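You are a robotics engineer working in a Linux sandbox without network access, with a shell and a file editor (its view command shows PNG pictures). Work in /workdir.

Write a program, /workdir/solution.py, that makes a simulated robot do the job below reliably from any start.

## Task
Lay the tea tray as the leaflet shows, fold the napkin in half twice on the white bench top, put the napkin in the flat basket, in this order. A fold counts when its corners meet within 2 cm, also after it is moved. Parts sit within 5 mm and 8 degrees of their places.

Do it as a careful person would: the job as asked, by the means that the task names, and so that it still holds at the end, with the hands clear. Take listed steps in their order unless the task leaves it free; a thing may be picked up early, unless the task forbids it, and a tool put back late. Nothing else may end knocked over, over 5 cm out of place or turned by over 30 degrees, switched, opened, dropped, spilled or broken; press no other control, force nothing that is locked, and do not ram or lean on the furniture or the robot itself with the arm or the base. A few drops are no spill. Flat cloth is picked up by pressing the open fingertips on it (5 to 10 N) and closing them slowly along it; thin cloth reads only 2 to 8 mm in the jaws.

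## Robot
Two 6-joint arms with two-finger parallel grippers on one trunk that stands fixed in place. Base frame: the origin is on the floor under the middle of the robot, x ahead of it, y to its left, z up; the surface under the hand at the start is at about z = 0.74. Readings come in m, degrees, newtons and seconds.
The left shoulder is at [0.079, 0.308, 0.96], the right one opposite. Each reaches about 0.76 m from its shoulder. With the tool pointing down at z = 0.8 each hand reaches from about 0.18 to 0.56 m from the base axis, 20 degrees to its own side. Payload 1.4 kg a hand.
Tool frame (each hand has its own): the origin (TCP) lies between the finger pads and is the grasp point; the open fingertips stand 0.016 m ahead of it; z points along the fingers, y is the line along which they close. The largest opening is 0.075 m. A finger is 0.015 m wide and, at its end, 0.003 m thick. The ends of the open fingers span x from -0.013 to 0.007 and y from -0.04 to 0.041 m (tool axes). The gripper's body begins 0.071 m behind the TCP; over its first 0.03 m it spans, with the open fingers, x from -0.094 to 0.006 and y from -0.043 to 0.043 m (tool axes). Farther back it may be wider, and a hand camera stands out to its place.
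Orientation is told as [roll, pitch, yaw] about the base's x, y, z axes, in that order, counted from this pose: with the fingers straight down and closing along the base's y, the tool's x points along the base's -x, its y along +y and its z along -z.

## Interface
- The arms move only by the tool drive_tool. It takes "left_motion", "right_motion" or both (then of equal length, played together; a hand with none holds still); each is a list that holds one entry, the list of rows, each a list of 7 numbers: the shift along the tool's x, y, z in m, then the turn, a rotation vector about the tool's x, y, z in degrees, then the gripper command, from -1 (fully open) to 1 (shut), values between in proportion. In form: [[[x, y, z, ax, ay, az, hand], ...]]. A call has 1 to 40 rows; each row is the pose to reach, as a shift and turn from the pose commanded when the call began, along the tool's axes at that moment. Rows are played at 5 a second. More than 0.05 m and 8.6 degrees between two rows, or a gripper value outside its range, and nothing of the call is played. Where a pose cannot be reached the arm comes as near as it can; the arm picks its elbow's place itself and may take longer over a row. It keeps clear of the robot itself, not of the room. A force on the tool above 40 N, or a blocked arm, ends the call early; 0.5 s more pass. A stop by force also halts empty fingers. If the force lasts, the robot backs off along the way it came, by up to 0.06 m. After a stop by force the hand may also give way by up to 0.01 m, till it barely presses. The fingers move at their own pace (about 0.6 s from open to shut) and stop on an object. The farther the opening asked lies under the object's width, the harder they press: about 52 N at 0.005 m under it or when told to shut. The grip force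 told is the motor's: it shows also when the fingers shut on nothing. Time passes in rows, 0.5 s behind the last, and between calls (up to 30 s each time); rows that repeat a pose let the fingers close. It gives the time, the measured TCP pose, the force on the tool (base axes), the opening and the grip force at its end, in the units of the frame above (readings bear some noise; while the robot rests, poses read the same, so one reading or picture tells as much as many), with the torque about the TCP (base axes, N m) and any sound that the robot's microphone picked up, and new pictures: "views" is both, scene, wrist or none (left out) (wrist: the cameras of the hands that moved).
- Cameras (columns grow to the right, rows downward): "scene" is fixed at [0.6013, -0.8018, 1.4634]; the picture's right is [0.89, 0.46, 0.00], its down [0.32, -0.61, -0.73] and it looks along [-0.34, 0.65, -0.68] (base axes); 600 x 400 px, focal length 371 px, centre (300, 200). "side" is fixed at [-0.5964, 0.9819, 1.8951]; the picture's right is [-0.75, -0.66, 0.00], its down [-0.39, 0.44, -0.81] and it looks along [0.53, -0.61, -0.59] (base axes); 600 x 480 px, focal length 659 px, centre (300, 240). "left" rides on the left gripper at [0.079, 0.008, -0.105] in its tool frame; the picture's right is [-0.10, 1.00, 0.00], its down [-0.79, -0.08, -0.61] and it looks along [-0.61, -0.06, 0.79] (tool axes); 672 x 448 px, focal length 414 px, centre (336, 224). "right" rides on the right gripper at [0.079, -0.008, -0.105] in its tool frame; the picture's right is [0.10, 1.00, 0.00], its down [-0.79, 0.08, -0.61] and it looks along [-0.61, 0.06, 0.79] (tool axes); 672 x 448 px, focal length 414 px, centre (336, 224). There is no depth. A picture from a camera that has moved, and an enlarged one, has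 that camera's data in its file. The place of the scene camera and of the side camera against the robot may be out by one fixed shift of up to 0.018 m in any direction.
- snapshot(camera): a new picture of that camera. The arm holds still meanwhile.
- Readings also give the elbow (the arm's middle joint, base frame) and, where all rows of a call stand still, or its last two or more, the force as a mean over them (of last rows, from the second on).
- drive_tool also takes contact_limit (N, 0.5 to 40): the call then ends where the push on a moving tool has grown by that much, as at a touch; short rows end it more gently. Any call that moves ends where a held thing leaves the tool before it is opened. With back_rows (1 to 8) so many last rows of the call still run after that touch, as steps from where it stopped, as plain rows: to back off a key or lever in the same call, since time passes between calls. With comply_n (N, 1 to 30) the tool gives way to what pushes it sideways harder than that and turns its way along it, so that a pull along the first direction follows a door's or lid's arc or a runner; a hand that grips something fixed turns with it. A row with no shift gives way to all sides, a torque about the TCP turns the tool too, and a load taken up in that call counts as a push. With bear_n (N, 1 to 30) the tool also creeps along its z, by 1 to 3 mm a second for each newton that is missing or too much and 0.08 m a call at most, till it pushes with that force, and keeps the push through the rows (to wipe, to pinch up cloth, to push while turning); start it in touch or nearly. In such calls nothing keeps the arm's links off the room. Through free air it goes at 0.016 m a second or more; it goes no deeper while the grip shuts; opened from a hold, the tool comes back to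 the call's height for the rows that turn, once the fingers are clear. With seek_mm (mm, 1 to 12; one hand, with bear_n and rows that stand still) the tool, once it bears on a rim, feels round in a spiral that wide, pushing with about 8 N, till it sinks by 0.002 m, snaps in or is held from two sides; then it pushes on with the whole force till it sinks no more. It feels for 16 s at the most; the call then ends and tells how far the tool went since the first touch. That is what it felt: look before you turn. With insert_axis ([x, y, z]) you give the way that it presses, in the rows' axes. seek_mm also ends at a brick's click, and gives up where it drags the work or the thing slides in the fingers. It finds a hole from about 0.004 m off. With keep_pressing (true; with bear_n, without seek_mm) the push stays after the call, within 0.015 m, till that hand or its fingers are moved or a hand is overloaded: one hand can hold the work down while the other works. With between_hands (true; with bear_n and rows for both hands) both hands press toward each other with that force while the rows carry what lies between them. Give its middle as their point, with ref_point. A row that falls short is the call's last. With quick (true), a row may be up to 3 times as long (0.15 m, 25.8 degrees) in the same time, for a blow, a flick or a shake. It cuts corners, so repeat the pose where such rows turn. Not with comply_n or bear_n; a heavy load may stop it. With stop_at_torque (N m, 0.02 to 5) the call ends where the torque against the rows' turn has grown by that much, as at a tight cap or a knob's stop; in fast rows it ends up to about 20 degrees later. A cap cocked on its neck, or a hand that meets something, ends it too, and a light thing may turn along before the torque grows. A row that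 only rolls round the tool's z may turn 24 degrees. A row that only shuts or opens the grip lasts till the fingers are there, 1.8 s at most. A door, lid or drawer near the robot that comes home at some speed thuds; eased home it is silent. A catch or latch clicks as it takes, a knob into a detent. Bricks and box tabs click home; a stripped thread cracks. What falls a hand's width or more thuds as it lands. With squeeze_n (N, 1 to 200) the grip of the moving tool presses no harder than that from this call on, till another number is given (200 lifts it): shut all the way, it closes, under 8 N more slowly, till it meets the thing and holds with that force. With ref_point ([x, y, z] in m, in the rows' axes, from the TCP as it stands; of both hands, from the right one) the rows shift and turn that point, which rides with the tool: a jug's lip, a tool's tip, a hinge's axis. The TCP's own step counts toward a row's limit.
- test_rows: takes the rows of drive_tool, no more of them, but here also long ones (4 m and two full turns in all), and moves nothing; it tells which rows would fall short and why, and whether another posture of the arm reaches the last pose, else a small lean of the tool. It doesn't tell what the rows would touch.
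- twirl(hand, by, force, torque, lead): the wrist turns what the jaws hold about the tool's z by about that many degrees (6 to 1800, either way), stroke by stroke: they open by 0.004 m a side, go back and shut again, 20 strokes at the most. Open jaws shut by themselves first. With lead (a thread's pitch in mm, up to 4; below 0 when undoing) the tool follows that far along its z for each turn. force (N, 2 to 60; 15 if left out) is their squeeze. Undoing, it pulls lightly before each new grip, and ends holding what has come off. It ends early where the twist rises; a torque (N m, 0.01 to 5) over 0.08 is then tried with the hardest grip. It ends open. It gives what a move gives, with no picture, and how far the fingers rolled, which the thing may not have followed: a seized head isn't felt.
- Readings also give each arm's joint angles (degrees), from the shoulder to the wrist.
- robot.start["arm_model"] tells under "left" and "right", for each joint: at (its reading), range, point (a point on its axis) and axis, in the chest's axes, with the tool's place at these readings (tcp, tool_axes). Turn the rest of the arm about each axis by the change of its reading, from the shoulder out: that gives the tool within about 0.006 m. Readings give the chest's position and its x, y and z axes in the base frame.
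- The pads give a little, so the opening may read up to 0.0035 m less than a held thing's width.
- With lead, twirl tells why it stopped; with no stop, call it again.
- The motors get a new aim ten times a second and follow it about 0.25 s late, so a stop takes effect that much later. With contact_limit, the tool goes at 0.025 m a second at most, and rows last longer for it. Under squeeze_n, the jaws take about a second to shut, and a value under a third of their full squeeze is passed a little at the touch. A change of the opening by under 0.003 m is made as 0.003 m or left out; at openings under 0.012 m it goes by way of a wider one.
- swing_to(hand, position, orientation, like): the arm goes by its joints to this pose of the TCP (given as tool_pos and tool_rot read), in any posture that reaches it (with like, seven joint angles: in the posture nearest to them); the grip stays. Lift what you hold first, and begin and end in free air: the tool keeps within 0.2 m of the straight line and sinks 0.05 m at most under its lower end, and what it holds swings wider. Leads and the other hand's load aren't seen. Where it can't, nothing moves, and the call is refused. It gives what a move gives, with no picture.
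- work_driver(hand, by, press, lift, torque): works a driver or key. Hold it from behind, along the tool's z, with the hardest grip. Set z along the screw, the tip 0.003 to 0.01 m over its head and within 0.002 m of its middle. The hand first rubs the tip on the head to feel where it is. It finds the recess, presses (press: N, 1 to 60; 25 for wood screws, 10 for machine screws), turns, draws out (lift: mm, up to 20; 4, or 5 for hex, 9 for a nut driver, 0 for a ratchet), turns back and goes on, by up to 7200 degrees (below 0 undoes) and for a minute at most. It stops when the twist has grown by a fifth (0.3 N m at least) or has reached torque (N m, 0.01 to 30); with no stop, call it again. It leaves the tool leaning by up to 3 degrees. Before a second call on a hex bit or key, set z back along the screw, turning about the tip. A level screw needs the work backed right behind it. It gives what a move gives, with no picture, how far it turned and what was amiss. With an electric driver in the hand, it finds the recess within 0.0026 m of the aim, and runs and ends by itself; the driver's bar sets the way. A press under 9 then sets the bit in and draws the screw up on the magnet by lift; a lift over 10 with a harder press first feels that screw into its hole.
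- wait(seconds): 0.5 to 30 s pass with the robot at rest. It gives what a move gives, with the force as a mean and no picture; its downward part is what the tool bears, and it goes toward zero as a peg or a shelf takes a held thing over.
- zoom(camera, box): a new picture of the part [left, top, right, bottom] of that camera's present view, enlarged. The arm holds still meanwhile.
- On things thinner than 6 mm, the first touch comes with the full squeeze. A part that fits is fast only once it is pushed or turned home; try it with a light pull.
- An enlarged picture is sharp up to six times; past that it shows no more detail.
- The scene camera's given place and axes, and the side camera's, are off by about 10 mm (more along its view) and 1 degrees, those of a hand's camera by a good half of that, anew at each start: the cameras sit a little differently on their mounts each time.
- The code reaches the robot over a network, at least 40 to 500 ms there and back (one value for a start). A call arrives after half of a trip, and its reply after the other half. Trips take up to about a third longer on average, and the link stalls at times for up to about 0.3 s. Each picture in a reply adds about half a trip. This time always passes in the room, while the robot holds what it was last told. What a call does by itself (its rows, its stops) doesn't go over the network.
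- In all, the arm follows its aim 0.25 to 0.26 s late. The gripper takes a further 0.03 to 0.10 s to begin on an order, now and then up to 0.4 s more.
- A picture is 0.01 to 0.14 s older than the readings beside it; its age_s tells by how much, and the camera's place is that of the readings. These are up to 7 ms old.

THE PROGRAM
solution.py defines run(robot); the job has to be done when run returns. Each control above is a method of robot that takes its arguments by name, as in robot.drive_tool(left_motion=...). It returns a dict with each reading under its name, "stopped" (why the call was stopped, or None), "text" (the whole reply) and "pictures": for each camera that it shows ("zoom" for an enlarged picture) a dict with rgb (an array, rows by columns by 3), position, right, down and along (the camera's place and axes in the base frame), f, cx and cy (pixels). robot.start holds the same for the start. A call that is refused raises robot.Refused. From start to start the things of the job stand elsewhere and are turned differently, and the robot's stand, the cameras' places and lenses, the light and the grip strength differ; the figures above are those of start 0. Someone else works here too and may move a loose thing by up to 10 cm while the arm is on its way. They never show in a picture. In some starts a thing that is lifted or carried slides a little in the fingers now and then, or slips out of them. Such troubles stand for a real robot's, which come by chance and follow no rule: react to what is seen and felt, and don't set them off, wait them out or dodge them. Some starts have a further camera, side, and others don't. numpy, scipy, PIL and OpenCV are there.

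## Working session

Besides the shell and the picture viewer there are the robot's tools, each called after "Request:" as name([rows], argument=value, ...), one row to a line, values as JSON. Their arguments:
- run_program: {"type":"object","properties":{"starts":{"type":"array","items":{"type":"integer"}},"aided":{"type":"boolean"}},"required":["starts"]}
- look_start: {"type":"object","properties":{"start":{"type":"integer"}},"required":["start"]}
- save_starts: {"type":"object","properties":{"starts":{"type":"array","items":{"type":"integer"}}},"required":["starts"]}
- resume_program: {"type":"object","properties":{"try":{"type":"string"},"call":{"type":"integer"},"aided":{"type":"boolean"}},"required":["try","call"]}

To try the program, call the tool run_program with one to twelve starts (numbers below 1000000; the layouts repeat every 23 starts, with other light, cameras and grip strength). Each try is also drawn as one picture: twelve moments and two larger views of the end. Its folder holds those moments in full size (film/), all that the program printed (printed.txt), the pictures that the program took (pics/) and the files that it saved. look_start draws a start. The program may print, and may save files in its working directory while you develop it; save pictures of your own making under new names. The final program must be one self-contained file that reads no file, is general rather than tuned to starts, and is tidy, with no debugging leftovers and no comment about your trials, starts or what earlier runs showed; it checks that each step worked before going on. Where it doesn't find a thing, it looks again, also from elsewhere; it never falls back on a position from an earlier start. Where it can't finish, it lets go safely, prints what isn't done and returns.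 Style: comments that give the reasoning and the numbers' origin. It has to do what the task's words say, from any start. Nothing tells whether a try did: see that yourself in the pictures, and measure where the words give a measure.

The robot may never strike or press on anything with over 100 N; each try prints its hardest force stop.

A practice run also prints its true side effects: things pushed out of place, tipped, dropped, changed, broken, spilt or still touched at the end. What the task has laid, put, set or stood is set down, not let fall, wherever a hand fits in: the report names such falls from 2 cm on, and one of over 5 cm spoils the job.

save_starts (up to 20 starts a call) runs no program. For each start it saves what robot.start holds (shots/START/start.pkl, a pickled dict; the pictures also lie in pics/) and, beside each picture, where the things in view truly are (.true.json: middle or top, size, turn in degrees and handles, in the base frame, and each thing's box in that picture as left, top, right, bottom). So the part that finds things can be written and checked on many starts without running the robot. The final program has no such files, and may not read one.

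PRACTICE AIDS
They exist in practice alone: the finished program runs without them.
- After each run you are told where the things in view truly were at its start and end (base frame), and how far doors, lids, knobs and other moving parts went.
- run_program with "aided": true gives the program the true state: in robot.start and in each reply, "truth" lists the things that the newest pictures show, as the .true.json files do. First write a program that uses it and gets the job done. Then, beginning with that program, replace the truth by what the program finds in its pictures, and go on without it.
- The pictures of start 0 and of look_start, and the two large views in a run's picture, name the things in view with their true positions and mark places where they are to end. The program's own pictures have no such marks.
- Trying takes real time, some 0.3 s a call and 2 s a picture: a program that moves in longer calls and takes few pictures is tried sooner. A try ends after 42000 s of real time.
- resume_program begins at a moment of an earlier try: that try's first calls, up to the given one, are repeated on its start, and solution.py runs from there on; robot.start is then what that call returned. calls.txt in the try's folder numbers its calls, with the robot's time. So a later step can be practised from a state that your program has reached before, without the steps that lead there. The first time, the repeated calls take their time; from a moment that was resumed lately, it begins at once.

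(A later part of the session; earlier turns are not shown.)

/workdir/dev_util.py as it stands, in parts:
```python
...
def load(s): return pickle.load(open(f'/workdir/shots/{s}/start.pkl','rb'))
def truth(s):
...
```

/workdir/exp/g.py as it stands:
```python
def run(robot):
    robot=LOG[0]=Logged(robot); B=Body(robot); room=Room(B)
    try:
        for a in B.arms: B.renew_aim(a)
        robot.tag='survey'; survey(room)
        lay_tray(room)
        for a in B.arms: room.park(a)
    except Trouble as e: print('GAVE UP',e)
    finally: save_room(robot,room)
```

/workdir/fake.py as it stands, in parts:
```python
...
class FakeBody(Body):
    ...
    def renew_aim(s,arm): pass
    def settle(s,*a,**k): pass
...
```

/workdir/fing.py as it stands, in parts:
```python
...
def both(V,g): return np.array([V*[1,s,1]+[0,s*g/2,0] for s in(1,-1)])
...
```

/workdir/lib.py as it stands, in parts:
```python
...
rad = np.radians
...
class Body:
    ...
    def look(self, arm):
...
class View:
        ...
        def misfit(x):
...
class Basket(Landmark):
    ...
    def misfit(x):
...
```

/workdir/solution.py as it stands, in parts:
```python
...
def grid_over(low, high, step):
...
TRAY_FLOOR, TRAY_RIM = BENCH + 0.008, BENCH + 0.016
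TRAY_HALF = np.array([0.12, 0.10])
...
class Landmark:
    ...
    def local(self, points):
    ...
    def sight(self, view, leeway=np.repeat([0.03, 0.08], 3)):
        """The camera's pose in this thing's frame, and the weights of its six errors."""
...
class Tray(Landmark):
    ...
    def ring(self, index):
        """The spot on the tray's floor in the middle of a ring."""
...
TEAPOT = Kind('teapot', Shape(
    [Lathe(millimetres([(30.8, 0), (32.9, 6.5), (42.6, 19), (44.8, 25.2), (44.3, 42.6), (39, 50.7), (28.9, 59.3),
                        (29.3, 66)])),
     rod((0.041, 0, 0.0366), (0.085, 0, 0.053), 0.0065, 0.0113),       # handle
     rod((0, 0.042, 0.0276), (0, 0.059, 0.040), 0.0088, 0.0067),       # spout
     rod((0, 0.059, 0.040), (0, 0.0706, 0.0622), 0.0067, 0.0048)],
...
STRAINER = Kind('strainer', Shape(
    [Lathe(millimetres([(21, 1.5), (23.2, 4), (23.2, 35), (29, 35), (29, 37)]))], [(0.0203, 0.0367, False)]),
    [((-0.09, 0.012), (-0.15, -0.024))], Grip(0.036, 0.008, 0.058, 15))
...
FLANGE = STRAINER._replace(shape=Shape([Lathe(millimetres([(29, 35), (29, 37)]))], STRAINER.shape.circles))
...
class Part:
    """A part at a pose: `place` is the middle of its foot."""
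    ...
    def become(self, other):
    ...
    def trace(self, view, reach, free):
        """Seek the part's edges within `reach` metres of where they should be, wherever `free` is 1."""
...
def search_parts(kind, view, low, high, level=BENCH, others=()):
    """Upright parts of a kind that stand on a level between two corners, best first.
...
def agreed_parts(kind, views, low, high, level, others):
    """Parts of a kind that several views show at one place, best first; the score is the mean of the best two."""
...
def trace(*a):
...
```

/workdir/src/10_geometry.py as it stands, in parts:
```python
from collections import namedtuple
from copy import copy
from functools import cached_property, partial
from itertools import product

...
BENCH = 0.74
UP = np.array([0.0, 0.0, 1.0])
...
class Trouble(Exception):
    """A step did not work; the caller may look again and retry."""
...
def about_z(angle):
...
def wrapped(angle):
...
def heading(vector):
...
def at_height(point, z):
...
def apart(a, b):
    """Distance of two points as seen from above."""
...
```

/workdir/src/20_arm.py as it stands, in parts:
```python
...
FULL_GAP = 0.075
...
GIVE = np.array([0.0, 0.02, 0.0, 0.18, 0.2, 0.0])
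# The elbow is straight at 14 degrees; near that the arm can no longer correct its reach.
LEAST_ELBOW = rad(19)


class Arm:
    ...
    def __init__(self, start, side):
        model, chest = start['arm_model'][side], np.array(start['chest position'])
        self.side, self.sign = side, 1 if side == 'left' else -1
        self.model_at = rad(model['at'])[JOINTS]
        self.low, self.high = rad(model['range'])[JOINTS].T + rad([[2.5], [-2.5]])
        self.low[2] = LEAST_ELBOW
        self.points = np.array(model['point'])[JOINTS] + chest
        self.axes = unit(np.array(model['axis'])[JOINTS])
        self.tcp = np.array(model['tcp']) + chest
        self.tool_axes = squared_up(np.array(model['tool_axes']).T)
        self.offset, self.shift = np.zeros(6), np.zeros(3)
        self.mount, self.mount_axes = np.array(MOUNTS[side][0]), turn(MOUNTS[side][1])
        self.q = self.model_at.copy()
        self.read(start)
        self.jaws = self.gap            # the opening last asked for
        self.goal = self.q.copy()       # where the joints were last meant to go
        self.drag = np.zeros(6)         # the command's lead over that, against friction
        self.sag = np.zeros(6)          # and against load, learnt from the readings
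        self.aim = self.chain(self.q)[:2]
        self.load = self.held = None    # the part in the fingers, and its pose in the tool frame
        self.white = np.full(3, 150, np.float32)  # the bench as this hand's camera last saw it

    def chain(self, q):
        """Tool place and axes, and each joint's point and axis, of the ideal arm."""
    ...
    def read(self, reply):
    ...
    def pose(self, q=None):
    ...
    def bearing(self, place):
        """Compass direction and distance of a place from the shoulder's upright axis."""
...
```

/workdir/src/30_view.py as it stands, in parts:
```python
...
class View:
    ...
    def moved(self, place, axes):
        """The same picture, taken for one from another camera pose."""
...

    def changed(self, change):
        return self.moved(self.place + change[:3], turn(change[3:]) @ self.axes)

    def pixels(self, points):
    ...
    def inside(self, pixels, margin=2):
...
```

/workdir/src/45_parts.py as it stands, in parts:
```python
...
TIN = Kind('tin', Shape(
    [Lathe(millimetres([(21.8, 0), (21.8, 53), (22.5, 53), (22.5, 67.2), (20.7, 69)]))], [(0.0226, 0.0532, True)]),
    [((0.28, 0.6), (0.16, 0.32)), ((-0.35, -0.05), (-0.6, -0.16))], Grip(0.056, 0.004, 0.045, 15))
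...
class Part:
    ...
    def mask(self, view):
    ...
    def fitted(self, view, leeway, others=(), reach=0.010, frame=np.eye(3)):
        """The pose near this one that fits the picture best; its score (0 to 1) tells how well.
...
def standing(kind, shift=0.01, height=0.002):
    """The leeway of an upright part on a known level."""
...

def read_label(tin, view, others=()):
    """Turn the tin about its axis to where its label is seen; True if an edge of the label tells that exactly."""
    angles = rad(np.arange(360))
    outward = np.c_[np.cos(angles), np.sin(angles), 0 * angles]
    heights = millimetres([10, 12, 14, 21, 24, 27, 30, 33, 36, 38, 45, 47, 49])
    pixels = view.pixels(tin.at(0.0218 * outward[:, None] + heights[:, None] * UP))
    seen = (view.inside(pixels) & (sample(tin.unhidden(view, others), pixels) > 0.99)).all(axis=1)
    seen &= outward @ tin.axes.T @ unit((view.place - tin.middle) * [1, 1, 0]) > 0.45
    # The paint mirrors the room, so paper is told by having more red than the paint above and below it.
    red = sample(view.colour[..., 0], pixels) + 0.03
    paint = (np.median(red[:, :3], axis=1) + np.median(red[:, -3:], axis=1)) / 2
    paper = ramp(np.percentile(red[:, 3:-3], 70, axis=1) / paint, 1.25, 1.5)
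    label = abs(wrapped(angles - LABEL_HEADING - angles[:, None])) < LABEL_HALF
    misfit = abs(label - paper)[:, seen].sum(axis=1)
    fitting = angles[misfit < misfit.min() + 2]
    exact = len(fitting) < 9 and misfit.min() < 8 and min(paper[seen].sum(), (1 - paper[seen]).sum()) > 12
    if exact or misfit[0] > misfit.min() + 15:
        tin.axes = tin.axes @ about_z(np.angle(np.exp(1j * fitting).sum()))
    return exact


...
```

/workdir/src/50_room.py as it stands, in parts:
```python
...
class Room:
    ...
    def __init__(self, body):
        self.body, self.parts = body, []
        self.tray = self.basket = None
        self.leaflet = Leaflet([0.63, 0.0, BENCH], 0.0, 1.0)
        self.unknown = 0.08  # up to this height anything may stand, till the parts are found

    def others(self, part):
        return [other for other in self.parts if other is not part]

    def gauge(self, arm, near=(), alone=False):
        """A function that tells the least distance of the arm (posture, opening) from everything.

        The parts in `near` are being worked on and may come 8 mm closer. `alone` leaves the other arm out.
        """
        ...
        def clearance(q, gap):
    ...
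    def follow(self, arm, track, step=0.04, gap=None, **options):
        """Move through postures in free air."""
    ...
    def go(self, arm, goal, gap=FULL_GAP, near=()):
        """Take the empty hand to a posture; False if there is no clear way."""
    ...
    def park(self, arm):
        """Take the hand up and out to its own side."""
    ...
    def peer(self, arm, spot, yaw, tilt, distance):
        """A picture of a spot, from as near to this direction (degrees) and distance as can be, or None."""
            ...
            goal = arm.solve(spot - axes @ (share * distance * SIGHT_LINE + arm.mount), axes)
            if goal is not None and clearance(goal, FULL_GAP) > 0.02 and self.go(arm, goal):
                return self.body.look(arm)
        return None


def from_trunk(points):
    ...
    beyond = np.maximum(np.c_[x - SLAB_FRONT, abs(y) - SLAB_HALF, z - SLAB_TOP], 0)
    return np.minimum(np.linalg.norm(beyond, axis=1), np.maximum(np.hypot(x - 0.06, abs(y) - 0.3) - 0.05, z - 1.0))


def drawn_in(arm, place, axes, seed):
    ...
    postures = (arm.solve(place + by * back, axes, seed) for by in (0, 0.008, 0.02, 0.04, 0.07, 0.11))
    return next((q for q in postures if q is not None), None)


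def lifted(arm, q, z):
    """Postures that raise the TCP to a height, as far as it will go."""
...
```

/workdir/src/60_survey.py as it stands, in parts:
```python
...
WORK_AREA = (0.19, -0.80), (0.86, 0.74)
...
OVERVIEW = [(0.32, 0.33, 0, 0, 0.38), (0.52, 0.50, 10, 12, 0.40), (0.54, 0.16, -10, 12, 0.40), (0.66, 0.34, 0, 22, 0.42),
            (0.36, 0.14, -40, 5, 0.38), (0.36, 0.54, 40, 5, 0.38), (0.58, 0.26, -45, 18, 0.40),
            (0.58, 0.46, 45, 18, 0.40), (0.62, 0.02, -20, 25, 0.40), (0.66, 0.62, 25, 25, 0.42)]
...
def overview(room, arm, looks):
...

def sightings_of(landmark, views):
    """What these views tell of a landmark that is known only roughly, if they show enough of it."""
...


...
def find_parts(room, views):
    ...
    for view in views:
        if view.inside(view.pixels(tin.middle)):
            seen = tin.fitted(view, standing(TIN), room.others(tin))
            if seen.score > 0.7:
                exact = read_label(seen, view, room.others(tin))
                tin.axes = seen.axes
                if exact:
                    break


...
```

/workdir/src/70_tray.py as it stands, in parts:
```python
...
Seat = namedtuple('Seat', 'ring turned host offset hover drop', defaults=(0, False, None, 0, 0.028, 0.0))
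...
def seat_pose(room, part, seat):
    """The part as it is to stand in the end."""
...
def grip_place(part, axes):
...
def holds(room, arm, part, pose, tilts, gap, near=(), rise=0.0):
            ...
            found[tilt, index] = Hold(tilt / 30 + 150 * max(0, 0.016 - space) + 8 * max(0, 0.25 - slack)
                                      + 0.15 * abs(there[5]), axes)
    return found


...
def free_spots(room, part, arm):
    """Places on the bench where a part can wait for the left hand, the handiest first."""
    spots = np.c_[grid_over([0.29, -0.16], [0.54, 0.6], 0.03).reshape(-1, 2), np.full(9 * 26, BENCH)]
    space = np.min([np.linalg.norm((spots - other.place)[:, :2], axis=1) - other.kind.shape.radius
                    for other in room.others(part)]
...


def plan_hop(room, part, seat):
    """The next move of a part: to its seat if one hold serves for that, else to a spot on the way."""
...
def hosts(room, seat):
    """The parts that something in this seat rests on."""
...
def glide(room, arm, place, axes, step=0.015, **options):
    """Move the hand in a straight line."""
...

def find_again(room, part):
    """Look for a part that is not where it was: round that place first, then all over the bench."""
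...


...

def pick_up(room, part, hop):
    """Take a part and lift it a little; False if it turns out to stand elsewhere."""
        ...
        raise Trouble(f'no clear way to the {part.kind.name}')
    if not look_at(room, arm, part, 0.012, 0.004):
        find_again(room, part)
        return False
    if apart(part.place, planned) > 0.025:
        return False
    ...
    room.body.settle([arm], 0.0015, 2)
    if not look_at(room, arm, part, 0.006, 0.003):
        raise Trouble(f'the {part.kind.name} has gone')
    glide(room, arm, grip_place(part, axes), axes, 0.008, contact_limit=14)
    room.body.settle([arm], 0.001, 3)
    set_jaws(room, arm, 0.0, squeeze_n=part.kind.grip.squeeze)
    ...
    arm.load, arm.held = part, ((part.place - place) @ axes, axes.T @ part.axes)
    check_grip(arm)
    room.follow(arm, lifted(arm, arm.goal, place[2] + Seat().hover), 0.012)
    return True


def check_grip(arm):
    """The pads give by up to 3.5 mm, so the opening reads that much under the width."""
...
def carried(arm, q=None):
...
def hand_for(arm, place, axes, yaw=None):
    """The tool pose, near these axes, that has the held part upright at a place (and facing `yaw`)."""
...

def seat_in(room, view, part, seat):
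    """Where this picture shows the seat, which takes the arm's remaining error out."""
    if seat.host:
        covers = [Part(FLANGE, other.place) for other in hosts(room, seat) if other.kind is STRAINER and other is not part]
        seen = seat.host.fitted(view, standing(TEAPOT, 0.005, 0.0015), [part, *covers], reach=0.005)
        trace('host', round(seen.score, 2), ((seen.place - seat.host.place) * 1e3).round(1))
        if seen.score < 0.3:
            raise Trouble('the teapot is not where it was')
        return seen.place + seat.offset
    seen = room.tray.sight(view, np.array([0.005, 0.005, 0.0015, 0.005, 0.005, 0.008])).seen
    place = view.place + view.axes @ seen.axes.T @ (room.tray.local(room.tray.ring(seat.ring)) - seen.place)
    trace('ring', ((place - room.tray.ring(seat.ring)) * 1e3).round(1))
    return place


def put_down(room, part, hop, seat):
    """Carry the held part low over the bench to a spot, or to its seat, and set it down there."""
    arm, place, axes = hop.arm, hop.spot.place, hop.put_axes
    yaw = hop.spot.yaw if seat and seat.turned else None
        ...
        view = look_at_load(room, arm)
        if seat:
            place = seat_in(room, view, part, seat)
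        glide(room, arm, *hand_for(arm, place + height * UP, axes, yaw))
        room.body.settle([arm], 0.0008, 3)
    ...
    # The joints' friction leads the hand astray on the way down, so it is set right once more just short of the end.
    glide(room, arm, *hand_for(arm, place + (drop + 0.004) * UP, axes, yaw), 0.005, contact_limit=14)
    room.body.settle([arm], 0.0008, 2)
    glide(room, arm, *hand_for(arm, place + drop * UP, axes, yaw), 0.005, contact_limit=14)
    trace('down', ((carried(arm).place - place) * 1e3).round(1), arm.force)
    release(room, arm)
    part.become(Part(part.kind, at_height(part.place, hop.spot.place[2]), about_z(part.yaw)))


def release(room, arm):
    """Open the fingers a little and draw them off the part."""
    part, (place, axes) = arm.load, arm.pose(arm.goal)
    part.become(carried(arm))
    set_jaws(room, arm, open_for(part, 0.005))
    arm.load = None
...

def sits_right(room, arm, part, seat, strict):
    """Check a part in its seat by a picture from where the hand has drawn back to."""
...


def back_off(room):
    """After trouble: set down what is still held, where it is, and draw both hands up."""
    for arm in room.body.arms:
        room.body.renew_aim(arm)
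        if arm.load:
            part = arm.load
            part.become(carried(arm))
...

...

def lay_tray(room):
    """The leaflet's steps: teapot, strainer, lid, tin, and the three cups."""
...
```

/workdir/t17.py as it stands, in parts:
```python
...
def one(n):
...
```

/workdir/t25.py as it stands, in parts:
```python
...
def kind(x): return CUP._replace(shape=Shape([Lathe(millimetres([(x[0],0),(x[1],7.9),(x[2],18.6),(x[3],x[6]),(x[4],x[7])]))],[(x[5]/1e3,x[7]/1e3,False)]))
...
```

```bash
cd /workdir && python3 - <<'EOF'
import re
def sub(fn, a, b, n=1):
    s=open(fn).read(); assert s.count(a)>=1, (fn,a); assert n!=1 or s.count(a)==1,(fn,a,s.count(a)); open(fn,'w').write(s.replace(a,b))
sub('src/20_arm.py','''# The elbow is straight at 14 degrees; near that the arm can no longer correct its reach.
LEAST_ELBOW = rad(19)
''','''# The elbow is straight at 14 degrees. Near that the arm can no longer correct its reach, and
# the joints' friction reads as a force large enough to stop it; so it stays well bent if it can.
LEAST_ELBOW, EASY_ELBOW = rad(22), rad(44)
''')
sub('src/50_room.py','''            if goal is not None and clearance(goal, FULL_GAP) > 0.02 and self.go(arm, goal):
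                return self.body.look(arm)
        return None
''','''            try:
                if goal is not None and goal[2] > EASY_ELBOW and clearance(goal, FULL_GAP) > 0.02 and self.go(arm, goal):
                    return self.body.look(arm)
            except Trouble:
                break
        return None
''')
sub('src/50_room.py','''np.maximum(np.hypot(x - 0.06, abs(y) - 0.3) - 0.05, z - 1.0))''','''np.maximum(np.hypot(x - 0.06, abs(y) - 0.3) - 0.06, z - 1.02))''')
sub('src/50_room.py','''    return next((q for q in postures if q is not None), None)
''','''    return next((q for q in postures if q is not None and q[2] > min(seed[2], EASY_ELBOW) - 0.03), None)
''')
sub('src/50_room.py','''        self.unknown = 0.08  # up to this height anything may stand, till the parts are found
''','''        self.unknown = 0.08        # up to this height anything may stand, till the parts are found
        self.label_known = False   # whether the tin's turn has been read off an edge of its label
''')
sub('src/50_room.py','''    def gauge(self, arm''','''    def note_label(self, tin, view, others=()):
        self.label_known |= read_label(tin, view, others, guess=not self.label_known)

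    def gauge(self, arm''')
sub('src/45_parts.py','''def read_label(tin, view, others=()):
    """Turn the tin about its axis to where its label is seen; True if an edge of the label tells that exactly."""''','''def read_label(tin, view, others, guess):
    """Turn the tin about its axis to where an edge of its label is seen, and give True.

    With no edge in view it gives False, and if it may `guess`, turns the tin to suit what it does see.
    """''')
sub('src/45_parts.py','''    if exact or misfit[0] > misfit.min() + 15:''','''    if exact or guess and misfit[0] > misfit.min() + 15:''')
sub('src/60_survey.py','''        if view.inside(view.pixels(tin.middle)):
            seen = tin.fitted(view, standing(TIN), room.others(tin))
            if seen.score > 0.7:
                exact = read_label(seen, view, room.others(tin))
                tin.axes = seen.axes
                if exact:
                    break
''','''        seek_label(room, tin, view)


def seek_label(room, tin, view):
    """Unless the tin's turn is known, learn what this view tells of it."""
    if view and not room.label_known and view.inside(view.pixels(tin.middle)):
        seen = tin.fitted(view, standing(TIN), room.others(tin))
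        if seen.score > 0.7:
            room.note_label(seen, view, room.others(tin))
            tin.axes = seen.axes
''')
sub('src/30_view.py','''    def changed(self, change):''','''    def without(self, parts):
        """The same picture with these parts, and 6 pixels round them, counted as hidden."""
        other = self.moved(self.place, self.axes)
        other.clear = self.clear * (cv2.dilate(sum(part.mask(self) for part in parts), np.ones((13, 13))) == 0)
        return other

    def changed(self, change):''')
EOF
grep -n "read_label" src/*.py t*.py | head -20; cat sv.py | head -60; python3 lay.py
```

```text
src/45_parts.py:161:def read_label(tin, view, others, guess):
src/50_room.py:58:        self.label_known |= read_label(tin, view, others, guess=not self.label_known)
src/70_tray.py:152:        read_label(seen, view, others)
src/70_tray.py:210:            read_label(seen, view)
src/70_tray.py:286:        read_label(seen, view, room.others(part))
t12.py:13:        if f.score>.7: ex=read_label(f,v,got[:1]+got[2:]); o+=' %d%s'%(np.degrees(wrapped(f.yaw-t.yaw)),'' if ex else '?')
t24.py:10:            p=t.fitted(v,np.array([.005,.005,.005,.01,.01,.001]),oth,reach=.008); ex=read_label(p,v,oth)
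from dev_util import *
from lib import *
import time,glob
np.set_printoptions(suppress=True,linewidth=170,precision=3)
K={'small cup':CUP,'tea tin':TIN,'tea strainer':STRAINER,'teapot lid':LID,'clay teapot':TEAPOT}
def trueparts(T):
    out=[]
    for t in T:
        if t['name'] in K:
            p=at_height(t['centre'],t['foot_top_z'][0]); R=about_z(rad(t['yaw']))
            if t['name']=='clay teapot': p=p-R@[.022,.0145,0]
            out.append(Part(K[t['name']],p,R))
    return out
def getrun(run):
    L=loadlog(run); arms={h:Arm(L['start'],h) for h in('left','right')}
    for h,a in arms.items(): a.offset,a.shift,a.mount,a.mount_axes=L['cal'][h]
    def mk(e):
        h=e['args']['camera']; arms[h].read(e['last']); v=View(pic(e),arms[h]); v.n=e['n']; v.tag=e['tag']; return v
    es=[e for e in L['log'] if e['call']=='snapshot' and e['args']['camera'] in arms]
    return L,arms,es,mk
RUNS=['012_start%d'%n for n in (0,2,6,8,11,14,15,18,19,20,21)]
def crop(v,p,half,size=130):
    u=v.pixels(p); r=half*v.f/np.linalg.norm(p-v.place)
    M=np.array([[-size/2/r,0,size/2+u[0]*size/2/r],[0,-size/2/r,size/2+u[1]*size/2/r]])
    return cv2.warpAffine(v.rgb,M,(size,size),flags=cv2.INTER_CUBIC)
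def truthat(e,kind,near=None):
    T=[t for t in trueparts(e['r'].get('truth') or e['last']['truth']) if t.kind is kind]
    return min(T,key=lambda t:np.linalg.norm(t.place-near),default=None)
def overlay(v,parts,z=1.):
    im=cv2.resize(v.rgb,None,fx=z,fy=z,interpolation=cv2.INTER_CUBIC)
    for p in parts:
        for u in p.kind.shape.edges(v,p.place,p.axes)[1]: cv2.circle(im,(int(u[0]*z),int(u[1]*z)),1,(255,0,0),-1)
    return im[::-1,::-1]
0 edge 0.18 nap (0.38,-0.15) bask (0.28,-0.45,-91) tray (0.31,0.22,-93) pot (0.52,0.07,4) tin (0.43,0.40,87) cups (0.58,0.26) (0.44,-0.38) (0.61,-0.47) str (0.56,-0.35) lid (0.44,-0.49) leaf (0.74,-0.14)
1 edge 0.23 nap (0.43,-0.05) bask (0.34,-0.38,-94) tray (0.34,0.30,-93) pot (0.59,0.21,25) tin (0.51,0.38,99) cups (0.63,0.38) (0.63,-0.23) (0.55,-0.38) str (0.59,-0.47) lid (0.52,-0.26) leaf 
2 edge 0.23 nap (0.45,0.05) bask (0.35,-0.28,-99) tray (0.37,0.39,-87) pot (0.58,0.32,0) tin (0.76,0.35,-31) cups (0.65,0.53) (0.68,-0.34) (0.64,-0.24) str (0.55,-0.17) lid (0.55,-0.35) leaf 
3 edge 0.18 nap (0.38,-0.05) bask (0.35,-0.37,13) tray (0.31,0.28,-87) pot (0.52,0.17,-8) tin (0.48,0.43,-46) cups (0.51,0.33) (0.60,-0.55) (0.59,-0.18) str (0.60,-0.00) lid (0.54,-0.46) leaf 
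4 edge 0.18 nap (0.33,-0.09) bask (0.29,-0.39,-91) tray (0.31,0.24,-96) pot (0.56,0.14,1) tin (0.50,0.36,23) cups (0.71,0.19) (0.55,-0.42) (0.61,-0.18) str (0.61,-0.34) lid (0.45,-0.33) leaf 
5 edge 0.23 nap (0.43,-0.05) bask (0.35,-0.35,-102) tray (0.36,0.26,-90) pot (0.58,0.17,-7) tin (0.54,0.40,117) cups (0.67,0.32) (0.63,-0.22) (0.56,-0.44) str (0.52,-0.24) lid (0.67,-0.52) leaf 
6 edge 0.18 nap (0.36,0.10) bask (0.35,-0.20,-102) tray (0.32,0.47,88) pot (0.54,0.41,-46) tin (0.48,0.54,74) cups (0.60,0.26) (0.62,-0.14) (0.46,-0.38) str (0.55,-0.41) lid (0.59,0.01) leaf (0.76,0.16)
7 edge 0.18 nap (0.35,-0.15) bask (0.29,-0.42,-90) tray (0.28,0.22,-83) pot (0.58,0.09,3) tin (0.55,0.27,26) cups (0.46,0.21) (0.45,-0.65) (0.61,-0.32) str (0.56,-0.52) lid (0.54,-0.43) leaf 
8 edge 0.18 nap (0.38,-0.00) bask (0.30,-0.32,-93) tray (0.32,0.42,-77) pot (0.54,0.25,10) tin (0.62,0.45,-54) cups (0.30,0.23) (0.51,-0.21) (0.51,-0.43) str (0.60,-0.33) lid (0.50,-0.30) leaf 
9 edge 0.18 nap (0.38,-0.15) bask (0.31,-0.43,-92) tray (0.35,0.13,-180) pot (0.57,0.18,82) tin (0.48,0.33,-168) cups (0.58,0.00) (0.54,-0.55) (0.57,-0.63) str (0.59,-0.14) lid (0.60,-0.31) leaf 
10 edge 0.18 nap (0.38,-0.00) bask (0.29,-0.31,-86) tray (0.30,0.35,-91) pot (0.53,0.23,-14) tin (0.71,0.34,104) cups (0.48,0.46) (0.55,-0.20) (0.66,-0.27) str (0.46,-0.19) lid (0.57,-0.46) leaf 
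11 edge 0.18 nap (0.38,-0.00) bask (0.28,-0.29,-91) tray (0.37,0.49,86) pot (0.55,0.25,-9) tin (0.59,0.38,-148) cups (0.62,0.48) (0.70,-0.27) (0.55,-0.36) str (0.55,-0.45) lid (0.46,-0.28) leaf 
12 edge 0.18 nap (0.37,-0.11) bask (0.29,-0.39,-85) tray (0.36,0.24,-81) pot (0.57,0.17,180) tin (0.60,0.43,-125) cups (0.55,0.33) (0.58,-0.35) (0.66,-0.44) str (0.52,-0.47) lid (0.56,-0.26) leaf 
13 edge 0.18 nap (0.37,-0.01) bask (0.29,-0.30,-89) tray (0.28,0.33,-90) pot (0.50,0.22,4) tin (0.53,0.44,-97) cups (0.55,0.37) (0.69,-0.43) (0.52,-0.35) str (0.57,-0.15) lid (0.46,-0.49) leaf 
14 edge 0.18 nap (0.36,-0.05) bask (0.33,-0.33,-83) tray (0.33,0.25,-98) pot (0.53,0.19,-96) tin (0.61,0.33,-168) cups (0.39,0.49) (0.51,-0.36) (0.46,-0.53) str (0.67,-0.36) lid (0.58,-0.12) leaf 
15 edge 0.23 nap (0.48,0.04) bask (0.35,-0.22,-84) tray (0.35,0.37,-93) pot (0.55,0.28,-7) tin (0.65,0.47,126) cups (0.35,0.56) (0.55,-0.23) (0.61,-0.38) str (0.50,-0.41) lid (0.67,-0.18) leaf 
16 edge 0.18 nap (0.38,-0.05) bask (0.29,-0.36,-91) tray (0.30,0.24,-93) pot (0.50,0.23,-14) tin (0.49,0.48,78) cups (0.47,0.40) (0.51,-0.26) (0.58,-0.18) str (0.47,-0.39) lid (0.58,-0.35) leaf (0.77,-0.05)
17 edge 0.23 nap (0.39,-0.15) bask (0.36,-0.46,-91) tray (0.34,0.16,-89) pot (0.54,0.09,-6) tin (0.57,0.23,167) cups (0.62,0.36) (0.56,-0.38) (0.58,-0.54) str (0.63,-0.14) lid (0.71,-0.37) leaf 
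18 edge 0.23 nap (0.42,-0.16) bask (0.38,-0.43,-98) tray (0.35,0.15,-85) pot (0.59,0.19,-22) tin (0.36,0.34,1) cups (0.66,0.34) (0.58,-0.38) (0.68,-0.41) str (0.57,-0.48) lid (0.72,-0.57) leaf 
19 edge 0.23 nap (0.45,-0.06) bask (0.34,-0.34,-84) tray (0.36,0.28,-90) pot (0.56,0.19,3) tin (0.76,0.27,-118) cups (0.49,0.48) (0.54,-0.30) (0.53,-0.40) str (0.71,-0.32) lid (0.74,-0.41) leaf 
20 edge 0.18 nap (0.46,-0.14) bask (0.32,-0.44,-91) tray (0.32,0.15,-95) pot (0.53,0.16,176) tin (0.44,0.32,-13) cups (0.61,0.33) (0.58,-0.32) (0.48,-0.53) str (0.48,-0.41) lid (0.58,-0.59) leaf 
21 edge 0.23 nap (0.41,-0.05) bask (0.37,-0.32,-92) tray (0.37,0.24,-90) pot (0.57,0.18,1) tin (0.38,0.45,-75) cups (0.55,0.37) (0.63,-0.20) (0.59,-0.47) str (0.58,-0.32) lid (0.37,-0.52) leaf (0.75,0.06)
22 edge 0.18 nap (0.41,-0.11) bask (0.29,-0.40,-84) tray (0.31,0.20,-90) pot (0.56,0.14,9) tin (0.47,0.29,65) cups (0.67,0.26) (0.66,-0.37) (0.53,-0.43) str (0.58,-0.28) lid (0.64,-0.53) leaf 
```

```bash
cd /workdir && python3 - <<'EOF'
s=open('src/70_tray.py').read()
def sub(a,b):
    global s
    assert s.count(a)==1,(a,s.count(a)); s=s.replace(a,b)
def between(a,b,new):
    global s
    i=s.index(a); j=s.index(b,i); s=s[:i]+new+s[j:]
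sub('''                                      + 0.15 * abs(there[5]), axes)''','''                                      + 2 * max(0, EASY_ELBOW - there[2]) + 0.15 * abs(there[5]), axes)''')
sub('''    spots = np.c_[grid_over([0.29, -0.16], [0.54, 0.6], 0.03).reshape(-1, 2), np.full(9 * 26, BENCH)]
''','''    spots = np.insert(grid_over([0.29, -0.16], [0.54, 0.6], 0.03).reshape(-1, 2), 2, BENCH, axis=1)
''')
between('def find_again','def pick_up','''def looks_at(room, spot, swings, tilt, distance):
    """Pictures of a spot by the nearer hand, from these directions off its straight way there, one by one."""
    arm = min(room.body.arms, key=lambda arm: arm.bearing(spot)[1])
    room.park(room.body.other(arm))
    ahead = np.degrees(arm.bearing(spot)[0])
    return filter(None, (room.peer(arm, spot, ahead + swing, tilt, distance) for swing in swings))


def looks_everywhere(room, looks):
    views = []
    for arm in room.body.arms:
        room.park(room.body.other(arm))
        views += overview(room, arm, looks)
    return views


def as_seen(room, part):
    """What shows of a part, and the parts that may hide it: on the teapot just its top, which nothing hides."""
    if part.place[2] < TRAY_FLOOR + 0.015:
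        return part, room.others(part)
    return Part(FLANGE if part.kind is STRAINER else part.kind, part.place, part.axes), []


def look_at(room, view, part, shift, height):
    """Correct a standing part's place by a fresh picture; False if it is not about there."""
    shown, others = as_seen(room, part)
    seen = shown.fitted(view, standing(part.kind, shift, height), others, reach=shift)
    if seen.score < 0.7:
        found = search_parts(part.kind, view, part.place - 0.045, part.place + 0.045, part.place[2], others)
        seen = max(found + [seen], key=lambda one: one.score)
    trace('look', part.kind.name, round(seen.score, 2), ((seen.place - part.place) * 1e3).round(1))
    if seen.score < 0.5:
        return False
    if part.kind is TIN:
        seen.axes = part.axes
        room.label_known &= apart(seen.place, part.place) < 0.012
        room.note_label(seen, view, others)
    part.become(seen)
    return True


def find_again(room, part):
    """Look for a part: where it should be, then round that place, then all over the bench and the tray."""
    room.unknown = 0.08
    try:
        near = looks_at(room, part.middle, (0, 45, -45), 5, 0.3)
        views = list(islice(near, 1))
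        if views and look_at(room, views[0], part, 0.012, 0.004):
            return
        room.label_known &= part.kind is not TIN
        levels = (*WORK_AREA, BENCH), (room.tray.place - 0.16, room.tray.place + 0.16, TRAY_FLOOR)
        for looks in (None, OVERVIEW[:4], OVERVIEW[4:]):
            views += looks_everywhere(room, looks) if looks else near
            found = [one for level in levels for one in agreed_parts(part.kind, views, *level, room.others(part))]
            if found and max(one.score for one in found) > 0.55:
                part.become(max(found, key=lambda one: one.score))
                return
    finally:
        room.unknown = 0.0
    raise Trouble(f'the {part.kind.name} is not to be seen')


def find_label(room, tin):
    """Look at the tin from its sides till an edge of the label is seen."""
    if not room.label_known:
        for view in looks_at(room, tin.middle, (60, -60, 0, 100, -100), 20, 0.24):
            seek_label(room, tin, view)
            if room.label_known:
                break


''')
sub('''    if not look_at(room, arm, part, 0.012, 0.004):
        find_again(room, part)
        return False
''','''    if not look_at(room, room.body.look(arm), part, 0.012, 0.004):
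        raise Trouble(f'the {part.kind.name} is not where it was')
''')
sub('''    if not look_at(room, arm, part, 0.006, 0.003):
        raise Trouble(f'the {part.kind.name} has gone')
    glide(room, arm, grip_place(part, axes), axes, 0.008, contact_limit=14)
''','''    planned = part.place
    if not look_at(room, room.body.look(arm), part, 0.006, 0.003) or apart(part.place, planned) > 0.01:
        raise Trouble(f'the {part.kind.name} is not where it was')
    glide(room, arm, grip_place(part, axes), axes, 0.006)
''')
sub('''    check_grip(arm)
    room.follow(arm, lifted(arm, arm.goal, place[2] + Seat().hover), 0.012)
''','''    arm.way_back = hop._replace(spot=copy(part), put_axes=hop.pick_axes)
    check_grip(arm)
    room.follow(arm, lifted(arm, arm.goal, place[2] + Seat().hover), 0.012)
''')
sub('''            read_label(seen, view)
''','''            room.note_label(seen, view)
''')
between('def seat_in','def put_down','''def seat_in(room, view, part, seat):
    """Where this picture shows the seat, which takes the arm's remaining error out; None if it does not tell."""
    if seat.host:
        covers = [Part(FLANGE, other.place) for other in hosts(room, seat) if other.kind is STRAINER and other is not part]
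        seen = seat.host.fitted(view, standing(TEAPOT, 0.005, 0.0015), [part, *covers], reach=0.005)
        trace('host', round(seen.score, 2), ((seen.place - seat.host.place) * 1e3).round(1))
        return seen.place + seat.offset if seen.score > 0.3 else None
    try:
        seen = room.tray.sight(view.without(room.parts), np.array([0.005, 0.005, 0.0015, 0.005, 0.005, 0.008])).seen
    except Trouble as trouble:
        trace('ring', trouble)
        return None
    place = view.place + view.axes @ seen.axes.T @ (room.tray.local(room.tray.ring(seat.ring)) - seen.place)
    trace('ring', ((place - room.tray.ring(seat.ring)) * 1e3).round(1))
    return place


''')
sub('''        if seat:
            place = seat_in(room, view, part, seat)
''','''        seen = seat and seat_in(room, view, part, seat)
        place = place if seen is None else seen
''')
sub('''axes, yaw), 0.005, contact_limit=14)
    room.body.settle([arm], 0.0008, 2)
    glide(room, arm, *hand_for(arm, place + drop * UP, axes, yaw), 0.005, contact_limit=14)
''','''axes, yaw), 0.005)
    room.body.settle([arm], 0.0008, 2)
    glide(room, arm, *hand_for(arm, place + drop * UP, axes, yaw), 0.004)
''')
sub('''    release(room, arm)
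    part.become(Part(part.kind, at_height(part.place, hop.spot.place[2]), about_z(part.yaw)))


def release(room, arm):
    """Open the fingers a little and draw them off the part."""
    part, (place, axes) = arm.load, arm.pose(arm.goal)
    part.become(carried(arm))
''','''    release(room, arm, hop.spot.place[2])


def release(room, arm, level):
    """Open the fingers a little and draw them off the part, which then stands on that level."""
    part, (place, axes) = arm.load, arm.pose(arm.goal)
    part.become(Part(part.kind, at_height(carried(arm).place, level), about_z(carried(arm).yaw)))
''')
between('def sits_right','def lay_tray','''def sits_right(room, part, seat, views, strict):
    """Check a part in its seat by the first of these pictures that shows both."""
    for view in views:
        goal = seat_in(room, view, part, seat)
        if goal is not None:
            break
    else:
        raise Trouble(f'the place of the {part.kind.name} is not to be seen')
    shown, others = as_seen(room, part)
    lean = 0.04 if seat.host else 1e-3
    seen = Part(shown.kind, goal, part.axes).fitted(
        view, np.array([0.005, 0.005, 0.001, lean, lean, 0.1 if part.kind is TEAPOT else 1e-3]), others, reach=0.005)
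    if seen.score < 0.4:
        trace('CHECK', part.kind.name, round(seen.score, 2))
        raise Trouble(f'the {part.kind.name} is not in its place')
    part.become(Part(part.kind, seat_pose(room, part, seat).place + seen.place - goal, about_z(seen.yaw)))
    if part.kind is TIN:
        room.label_known = False
        seek_label(room, part, view)
        find_label(room, part)
    off, lean = apart(seen.place, goal), np.degrees(np.arccos(min(1.0, seen.axes[2, 2])))
    askew = abs(np.degrees(wrapped(part.yaw - room.tray.yaw))) * seat.turned
    trace('CHECK', part.kind.name, round(seen.score, 2), ((seen.place - goal) * 1e3).round(1), round(lean, 1), round(askew, 1))
    # The task allows 5 mm and 8 degrees. The teapot's neck centres what lies level in it.
    return max(off / 0.005, lean / 8, askew / 8) < (0.65 if strict and not seat.host else 0.9)


def put_back(room, arm):
    """Return a held part to where it was taken from or, failing that, set it down where it is."""
    try:
        put_down(room, arm.load, arm.way_back, None)
    except Trouble:
        if arm.load:
            foot, (place, axes) = carried(arm).place, arm.pose()
            level = TRAY_FLOOR if (abs(room.tray.local(foot)[:2]) < TRAY_HALF).all() else BENCH
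            with suppress(Trouble):
                if arm.gap > 0.5 * arm.load.kind.grip.width:
                    glide(room, arm, place - (foot[2] - level) * UP, axes, 0.005, contact_limit=18)
            release(room, arm, level)


def back_off(room):
    """After trouble: set down what is still held, and draw both hands up."""
    for arm in room.body.arms:
        room.body.renew_aim(arm)
        if arm.load:
            put_back(room, arm)
        room.follow(arm, lifted(arm, arm.goal, BENCH + 0.13), 0.02)


def bring(room, part, seat):
    """Move a part to its seat, hop by hop, till a picture shows it sitting right."""
    seatings, troubles, lost, views = 0, 0, False, []
    for _ in range(14):
        try:
            if lost:
                back_off(room)
                find_again(room, part)
            lost = False
            if np.linalg.norm(part.place - seat_pose(room, part, seat).place) < 0.012:
                seatings += 1
                if sits_right(room, part, seat, chain(views, seat_views(room, part)), seatings < 3):
                    return
            if part.kind is TIN:
                find_label(room, part)
            hop, final = plan_hop(room, part, seat)
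            trace('HOP', part.kind.name, hop.arm.side, final, round(hop.cost, 1), hop.spot.place.round(3),
                  [(int(np.degrees(heading(a[:, 1]))) - 90, int(np.degrees(np.arccos(-a[2, 2])) + .5)) for a in (hop.pick_axes, hop.put_axes)])
            views = []
            if pick_up(room, part, hop):
                put_down(room, part, hop, seat if final else None)
                views = [room.body.look(hop.arm)] if final else []
        except Trouble as trouble:
            print(f'Trying again: {trouble}.')
            troubles, lost, views = troubles + 1, True, []
            if troubles > 5:
                break
    raise Trouble(f'the {part.kind.name} could not be put in its place')


def seat_views(room, part):
    yield from looks_at(room, part.middle, (0, 50, -50), 0, 0.24)


''')
open('src/70_tray.py','w').write(s)
s=open('src/10_geometry.py').read()
sub('from copy import copy\n','from contextlib import suppress\nfrom copy import copy\n')
sub('from itertools import product','from itertools import chain, islice, product')
open('src/10_geometry.py','w').write(s)
s=open('src/20_arm.py').read()
sub('''        self.white =''','''        self.way_back = None          # the move that would return it
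        self.white =''')
open('src/20_arm.py','w').write(s)
s=open('src/60_survey.py').read()
sub('''        for arm in room.body.arms:
            room.park(room.body.other(arm))
            views = views + overview(room, arm, looks)
''','''        views = views + looks_everywhere(room, looks)
''')
sub('''def sightings_of(''','''def looks_everywhere(room, looks):
    views = []
    for arm in room.body.arms:
        room.park(room.body.other(arm))
        views += overview(room, arm, looks)
    return views


def looks_at(room, spot, swings, tilt, distance):
    """Pictures of a spot by the nearer hand, from these directions off its straight way there, each when asked for."""
    arm = min(room.body.arms, key=lambda arm: arm.bearing(spot)[1])
    room.park(room.body.other(arm))
    ahead = np.degrees(arm.bearing(spot)[0])
    yield from filter(None, (room.peer(arm, spot, ahead + swing, tilt, distance) for swing in swings))


def sightings_of(''')
s=s.rstrip('\n')+'\n\n\n'
open('src/60_survey.py','w').write(s)
s=open('src/70_tray.py').read()
between('def looks_at','def as_seen','')
between('def seat_views','def lay_tray','')
sub('chain(views, seat_views(room, part))','chain(views, looks_at(room, part.middle, (0, 50, -50), 0, 0.24))')
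s=s.rstrip('\n')+'\n\n\n'
open('src/70_tray.py','w').write(s)
s=open('src/50_room.py').read(); open('src/50_room.py','w').write(s.rstrip('\n')+'\n\n\n')
EOF
./build.sh exp/g.py; python3 -m pyflakes solution.py 2>/dev/null | head; cat fake.py; cat t17.py; cat dev_util.py
```

```text
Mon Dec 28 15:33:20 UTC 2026
"""kinematic stand-in for the robot, to test planning offline"""
from dev_util import *
from lib import *
import time
class FakeBody(Body):
    def __init__(s,start):
        s.left,s.right=s.arms=Arm(start,'left'),Arm(start,'right'); s.n=0
    def play(s,tracks,gaps=None,**o):
        for a,t in tracks.items():
            s.n+=len(t); a.q=a.goal=np.array(t[-1]); 
            if gaps and a in gaps: a.jaws=a.gap=np.ravel(gaps[a])[-1]
        return True
    def look(s,arm): return arm.pose()
    def renew_aim(s,arm): pass
    def settle(s,*a,**k): pass
if __name__=='__main__':
  for n in (0,6,11,17):
    B=FakeBody(load(n)); room=Room(B); T={t['name']:t for t in truth(n)}; t0=time.time()
    def sh(vs): print(' '.join('-' if v is None else '(%.2f %.2f %.2f|%d %d)'%(*v[0],np.degrees(heading(v[1][:,1]))-90,np.degrees(np.arccos(-v[1][2,2]))) for v in vs),B.n,round(time.time()-t0,1))
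    for arm,nm in ((B.left,'tea tray'),(B.right,'flat basket')):
        room.park(B.other(arm))
        if n==0: sh(overview(room,arm,OVERVIEW))
        sh([room.peer(arm,np.array(T[nm]['centre']),*l) for l in ROUND_LOOKS])
    sh([room.peer(arm,np.array(T['tea tray']['centre']),*l) for l in SIDE_LOOKS])
from fake import *
from sv import trueparts
import lib,sys
lib.trace=lambda *a: None
def show(h): return '%s%s %.1f'%(h.arm.side[0].upper(),[(int(wrapped(heading(a[:,1])-np.pi/2)*57.3),int(np.degrees(np.arccos(-a[2,2]))+.5)) for a in (h.pick_axes,h.put_axes)],h.cost)
LEAF=pickle.load(open('leaf.pkl','rb'))
def hi(arm,tr):
    P=np.array([carried(arm,q).place for q in tr]); d=np.linalg.norm(np.diff(P[:,:2],axis=0),axis=1)
    return '^%d'%((P[:,2].max()-BENCH)*1e3)+('/%d'%(d[P[1:,2]>BENCH+.052].sum()*100) if P[:,2].max()>BENCH+.052 else '')
def one(n):
    B=FakeBody(load(n)); room=Room(B); TT=truth(n); T={t['name']:t for t in TT}; t0=time.time(); out=[]
    room.tray=Tray(*T['tea tray']['centre'][:2],rad(T['tea tray']['yaw'])); room.basket=Basket(*T['flat basket']['centre'][:2],rad(T['flat basket']['yaw']))
    room.parts=sorted(trueparts(TT),key=lambda p:[TEAPOT,TIN,CUP,LID,STRAINER].index(p.kind)); room.unknown=0
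    room.leaflet=Leaflet(*LEAF[n]) if n in LEAF else Leaflet([.69,0,BENCH],0.,.001)
    def bring(room,part,seat):
        o=part.kind.name[:3]
        for _ in range(4):
            try: hop,final=plan_hop(room,part,seat)
            except Trouble as e: o+=' !!'+str(e); part.become(seat_pose(room,part,seat)); break
            arm=hop.arm; o+=' '+(show(hop).replace(' ','') if V else arm.side[0].upper()+'%.1f'%hop.cost); room.park(B.other(arm)); axes=hop.pick_axes
            if not room.go(arm,arm.solve(grip_place(part,axes)+-HOVER*axes[:,2],axes),open_for(part),[part]): o+='!!go'
            place=grip_place(part,axes); arm.load,arm.held=part,((part.place-place)@axes,axes.T@part.axes); arm.jaws=arm.gap=part.kind.grip.width
            arm.goal=lifted(arm,arm.solve(place,axes),place[2]+.028)[-1]
            hover = seat.hover if final else 0.028
            goal=arm.solve(*hand_for(arm,hop.spot.place+hover*UP,hop.put_axes)); skin=arm.held[0]+part.kind.shape.skin[::3]@arm.held[1].T
            t1=time.time(); tr=room.route(arm,goal,arm.gap); t1=time.time()-t1
            o+='!!route' if not tr else hi(arm,tr)+('(%ds)'%t1 if t1>2.5 else '')
            p,a=hand_for(arm,hop.spot.place,hop.put_axes); arm.goal=arm.solve(p,a); part.become(carried(arm,arm.goal)); arm.load=None; arm.goal=arm.solve(p+-HOVER*a[:,2],a)
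            if final: break
        else: o+='!!loop'
        out.append(o)
    lib.bring=bring; lay_tray(room)
    return f'{n} '+' | '.join(out)+' %ds'%(time.time()-t0)
V=len(sys.argv)>1
from multiprocessing import Pool
for o in Pool(2).imap(one,list(map(int,sys.argv[1:])) or range(23)): print(o)
import pickle, json, numpy as np, cv2
from PIL import Image
def load(s): return pickle.load(open(f'/workdir/shots/{s}/start.pkl','rb'))
def truth(s):
    import glob
    out=[]
    for f in glob.glob(f'/workdir/shots/{s}/pics/*.true.json'):
        for t in json.load(open(f))['things']:
            key=(t['name'],tuple(t.get('centre',t.get('top'))))
            if key not in [k for k,_ in out]: out.append((key,t))
    return [t for _,t in out]
def sheet(ims,cols,path,labels=None):
    h=max(i.shape[0] for i in ims); w=max(i.shape[1] for i in ims)
    rows=(len(ims)+cols-1)//cols
    S=np.zeros((rows*h,cols*w,3),np.uint8)
    for k,i in enumerate(ims):
        i=np.ascontiguousarray(i).copy()
        if i.ndim==2: i=np.dstack([i]*3)
        if labels: cv2.putText(i,str(labels[k]),(4,16),0,0.55,(255,255,0),2)
        S[k//cols*h:k//cols*h+i.shape[0],k%cols*w:k%cols*w+i.shape[1]]=i
    Image.fromarray(S).save(path)
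def loadlog(run):
    L=pickle.load(open(f'/workdir/runs/{run}/log.pkl','rb'))
    last=L['start']
    for e in L['log']:
        if 'clock' in e['r']: last=e['r']
        e['last']=last
    return L
def pic(e):
    c,p=next(iter(e['r']['pictures'].items()))
    return dict(p,rgb=cv2.imdecode(p['png'],1))
```

```bash
cd /workdir && ls runs | tr '\n' ' '; cat sh.py; python3 - <<'EOF'
from dev_util import *
for n in range(23):
    T={t['name']:t for t in truth(n)}
    t=T['napkin']; b=T['flat basket']
    if n==0: print(t); print(b)
    print(n,np.round(t['own_corners'],3)[:,:2].tolist())
EOF
```

```text
003_start0 004_start0 005_start0 006_start1 007_start2 007_start3 007_start4 008_start1 008_start7 009_start0 009_start16 009_start3 010_start0 010_start16 010_start3 011_start3 012_start0 012_start11 012_start14 012_start15 012_start18 012_start19 012_start2 012_start20 012_start21 012_start6 012_start8 012_start9 013_start0 013_start19 013_start6 014_start100 014_start101 014_start102 014_start103 014_start104 014_start105 014_start106 014_start107 014_start108 014_start109 014_start111 014_start112 import sys
from dev_util import *
# sh.py cols scale run:n,n,n run:n,n
cols=int(sys.argv[1]); sc=float(sys.argv[2]); ims=[];lab=[]
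for a in sys.argv[3:]:
    run,ns=a.split(':'); L=loadlog(run); ns=[(int(n.split('-')[0]),int(n.split('-')[-1])) for n in ns.split(',')]
    for e in L['log']:
        if any(lo<=e['n']<=hi for lo,hi in ns) and e['r'].get('pictures'):
            im=pic(e)['rgb']
            if e['args'].get('camera') in('left','right'): im=im[::-1,::-1]
            ims.append(cv2.resize(im,(int(672*sc),int(448*sc)),interpolation=cv2.INTER_AREA)); lab.append(f"{e['n']} {e['args'].get('camera','')[:1]}")
sheet(ims,cols,'v/a.png',lab)
{'name': 'napkin', 'centre': [0.384, -0.151, 0.74], 'corners': [[0.532, -0.001, 0.741], [0.229, 0.008, 0.742], [0.226, -0.295, 0.741], [0.53, -0.303, 0.741]], 'top_z': 0.742, 'own_corners': [[0.229, 0.008, 0.742], [0.226, -0.295, 0.741], [0.53, -0.303, 0.741], [0.532, -0.001, 0.741]], 'lies_open': 1.0, 'box': [242, 218, 378, 308]}
{'name': 'flat basket', 'centre': [0.283, -0.45, 0.754], 'size': [0.195, 0.195, 0.028], 'yaw': -91.0, 'tilt': 0, 'foot_top_z': [0.74, 0.768], 'box': [356, 199, 412, 247]}
0 [[0.229, 0.008], [0.226, -0.295], [0.53, -0.303], [0.532, -0.001]]
1 [[0.279, 0.108], [0.276, -0.195], [0.58, -0.203], [0.582, 0.099]]
2 [[0.287, 0.199], [0.303, -0.103], [0.607, -0.093], [0.591, 0.209]]
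3 [[0.229, 0.108], [0.226, -0.195], [0.53, -0.203], [0.532, 0.099]]
4 [[0.172, 0.069], [0.173, -0.234], [0.476, -0.239], [0.476, 0.064]]
5 [[0.26, 0.093], [0.279, -0.208], [0.582, -0.196], [0.564, 0.106]]
6 [[0.218, 0.269], [0.195, -0.032], [0.497, -0.062], [0.52, 0.239]]
7 [[0.205, 0.014], [0.192, -0.288], [0.495, -0.308], [0.509, -0.006]]
8 [[0.229, 0.158], [0.226, -0.145], [0.53, -0.153], [0.532, 0.149]]
9 [[0.229, 0.008], [0.226, -0.295], [0.53, -0.303], [0.532, -0.001]]
10 [[0.229, 0.158], [0.226, -0.145], [0.53, -0.153], [0.532, 0.149]]
11 [[0.229, 0.158], [0.226, -0.145], [0.53, -0.153], [0.532, 0.149]]
12 [[0.206, 0.038], [0.219, -0.264], [0.523, -0.256], [0.509, 0.046]]
13 [[0.213, 0.141], [0.216, -0.162], [0.52, -0.165], [0.517, 0.138]]
14 [[0.215, 0.117], [0.198, -0.185], [0.501, -0.208], [0.518, 0.094]]
15 [[0.323, 0.2], [0.324, -0.102], [0.628, -0.106], [0.627, 0.195]]
16 [[0.229, 0.108], [0.226, -0.195], [0.53, -0.203], [0.532, 0.099]]
17 [[0.231, 0.011], [0.226, -0.291], [0.53, -0.301], [0.534, 0.001]]
18 [[0.255, -0.007], [0.264, -0.309], [0.568, -0.305], [0.558, -0.003]]
19 [[0.304, 0.103], [0.284, -0.198], [0.587, -0.225], [0.607, 0.077]]
20 [[0.295, 0.008], [0.306, -0.293], [0.608, -0.289], [0.599, 0.012]]
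21 [[0.26, 0.112], [0.257, -0.19], [0.561, -0.198], [0.563, 0.104]]
22 [[0.25, 0.041], [0.257, -0.261], [0.561, -0.26], [0.553, 0.043]]
```

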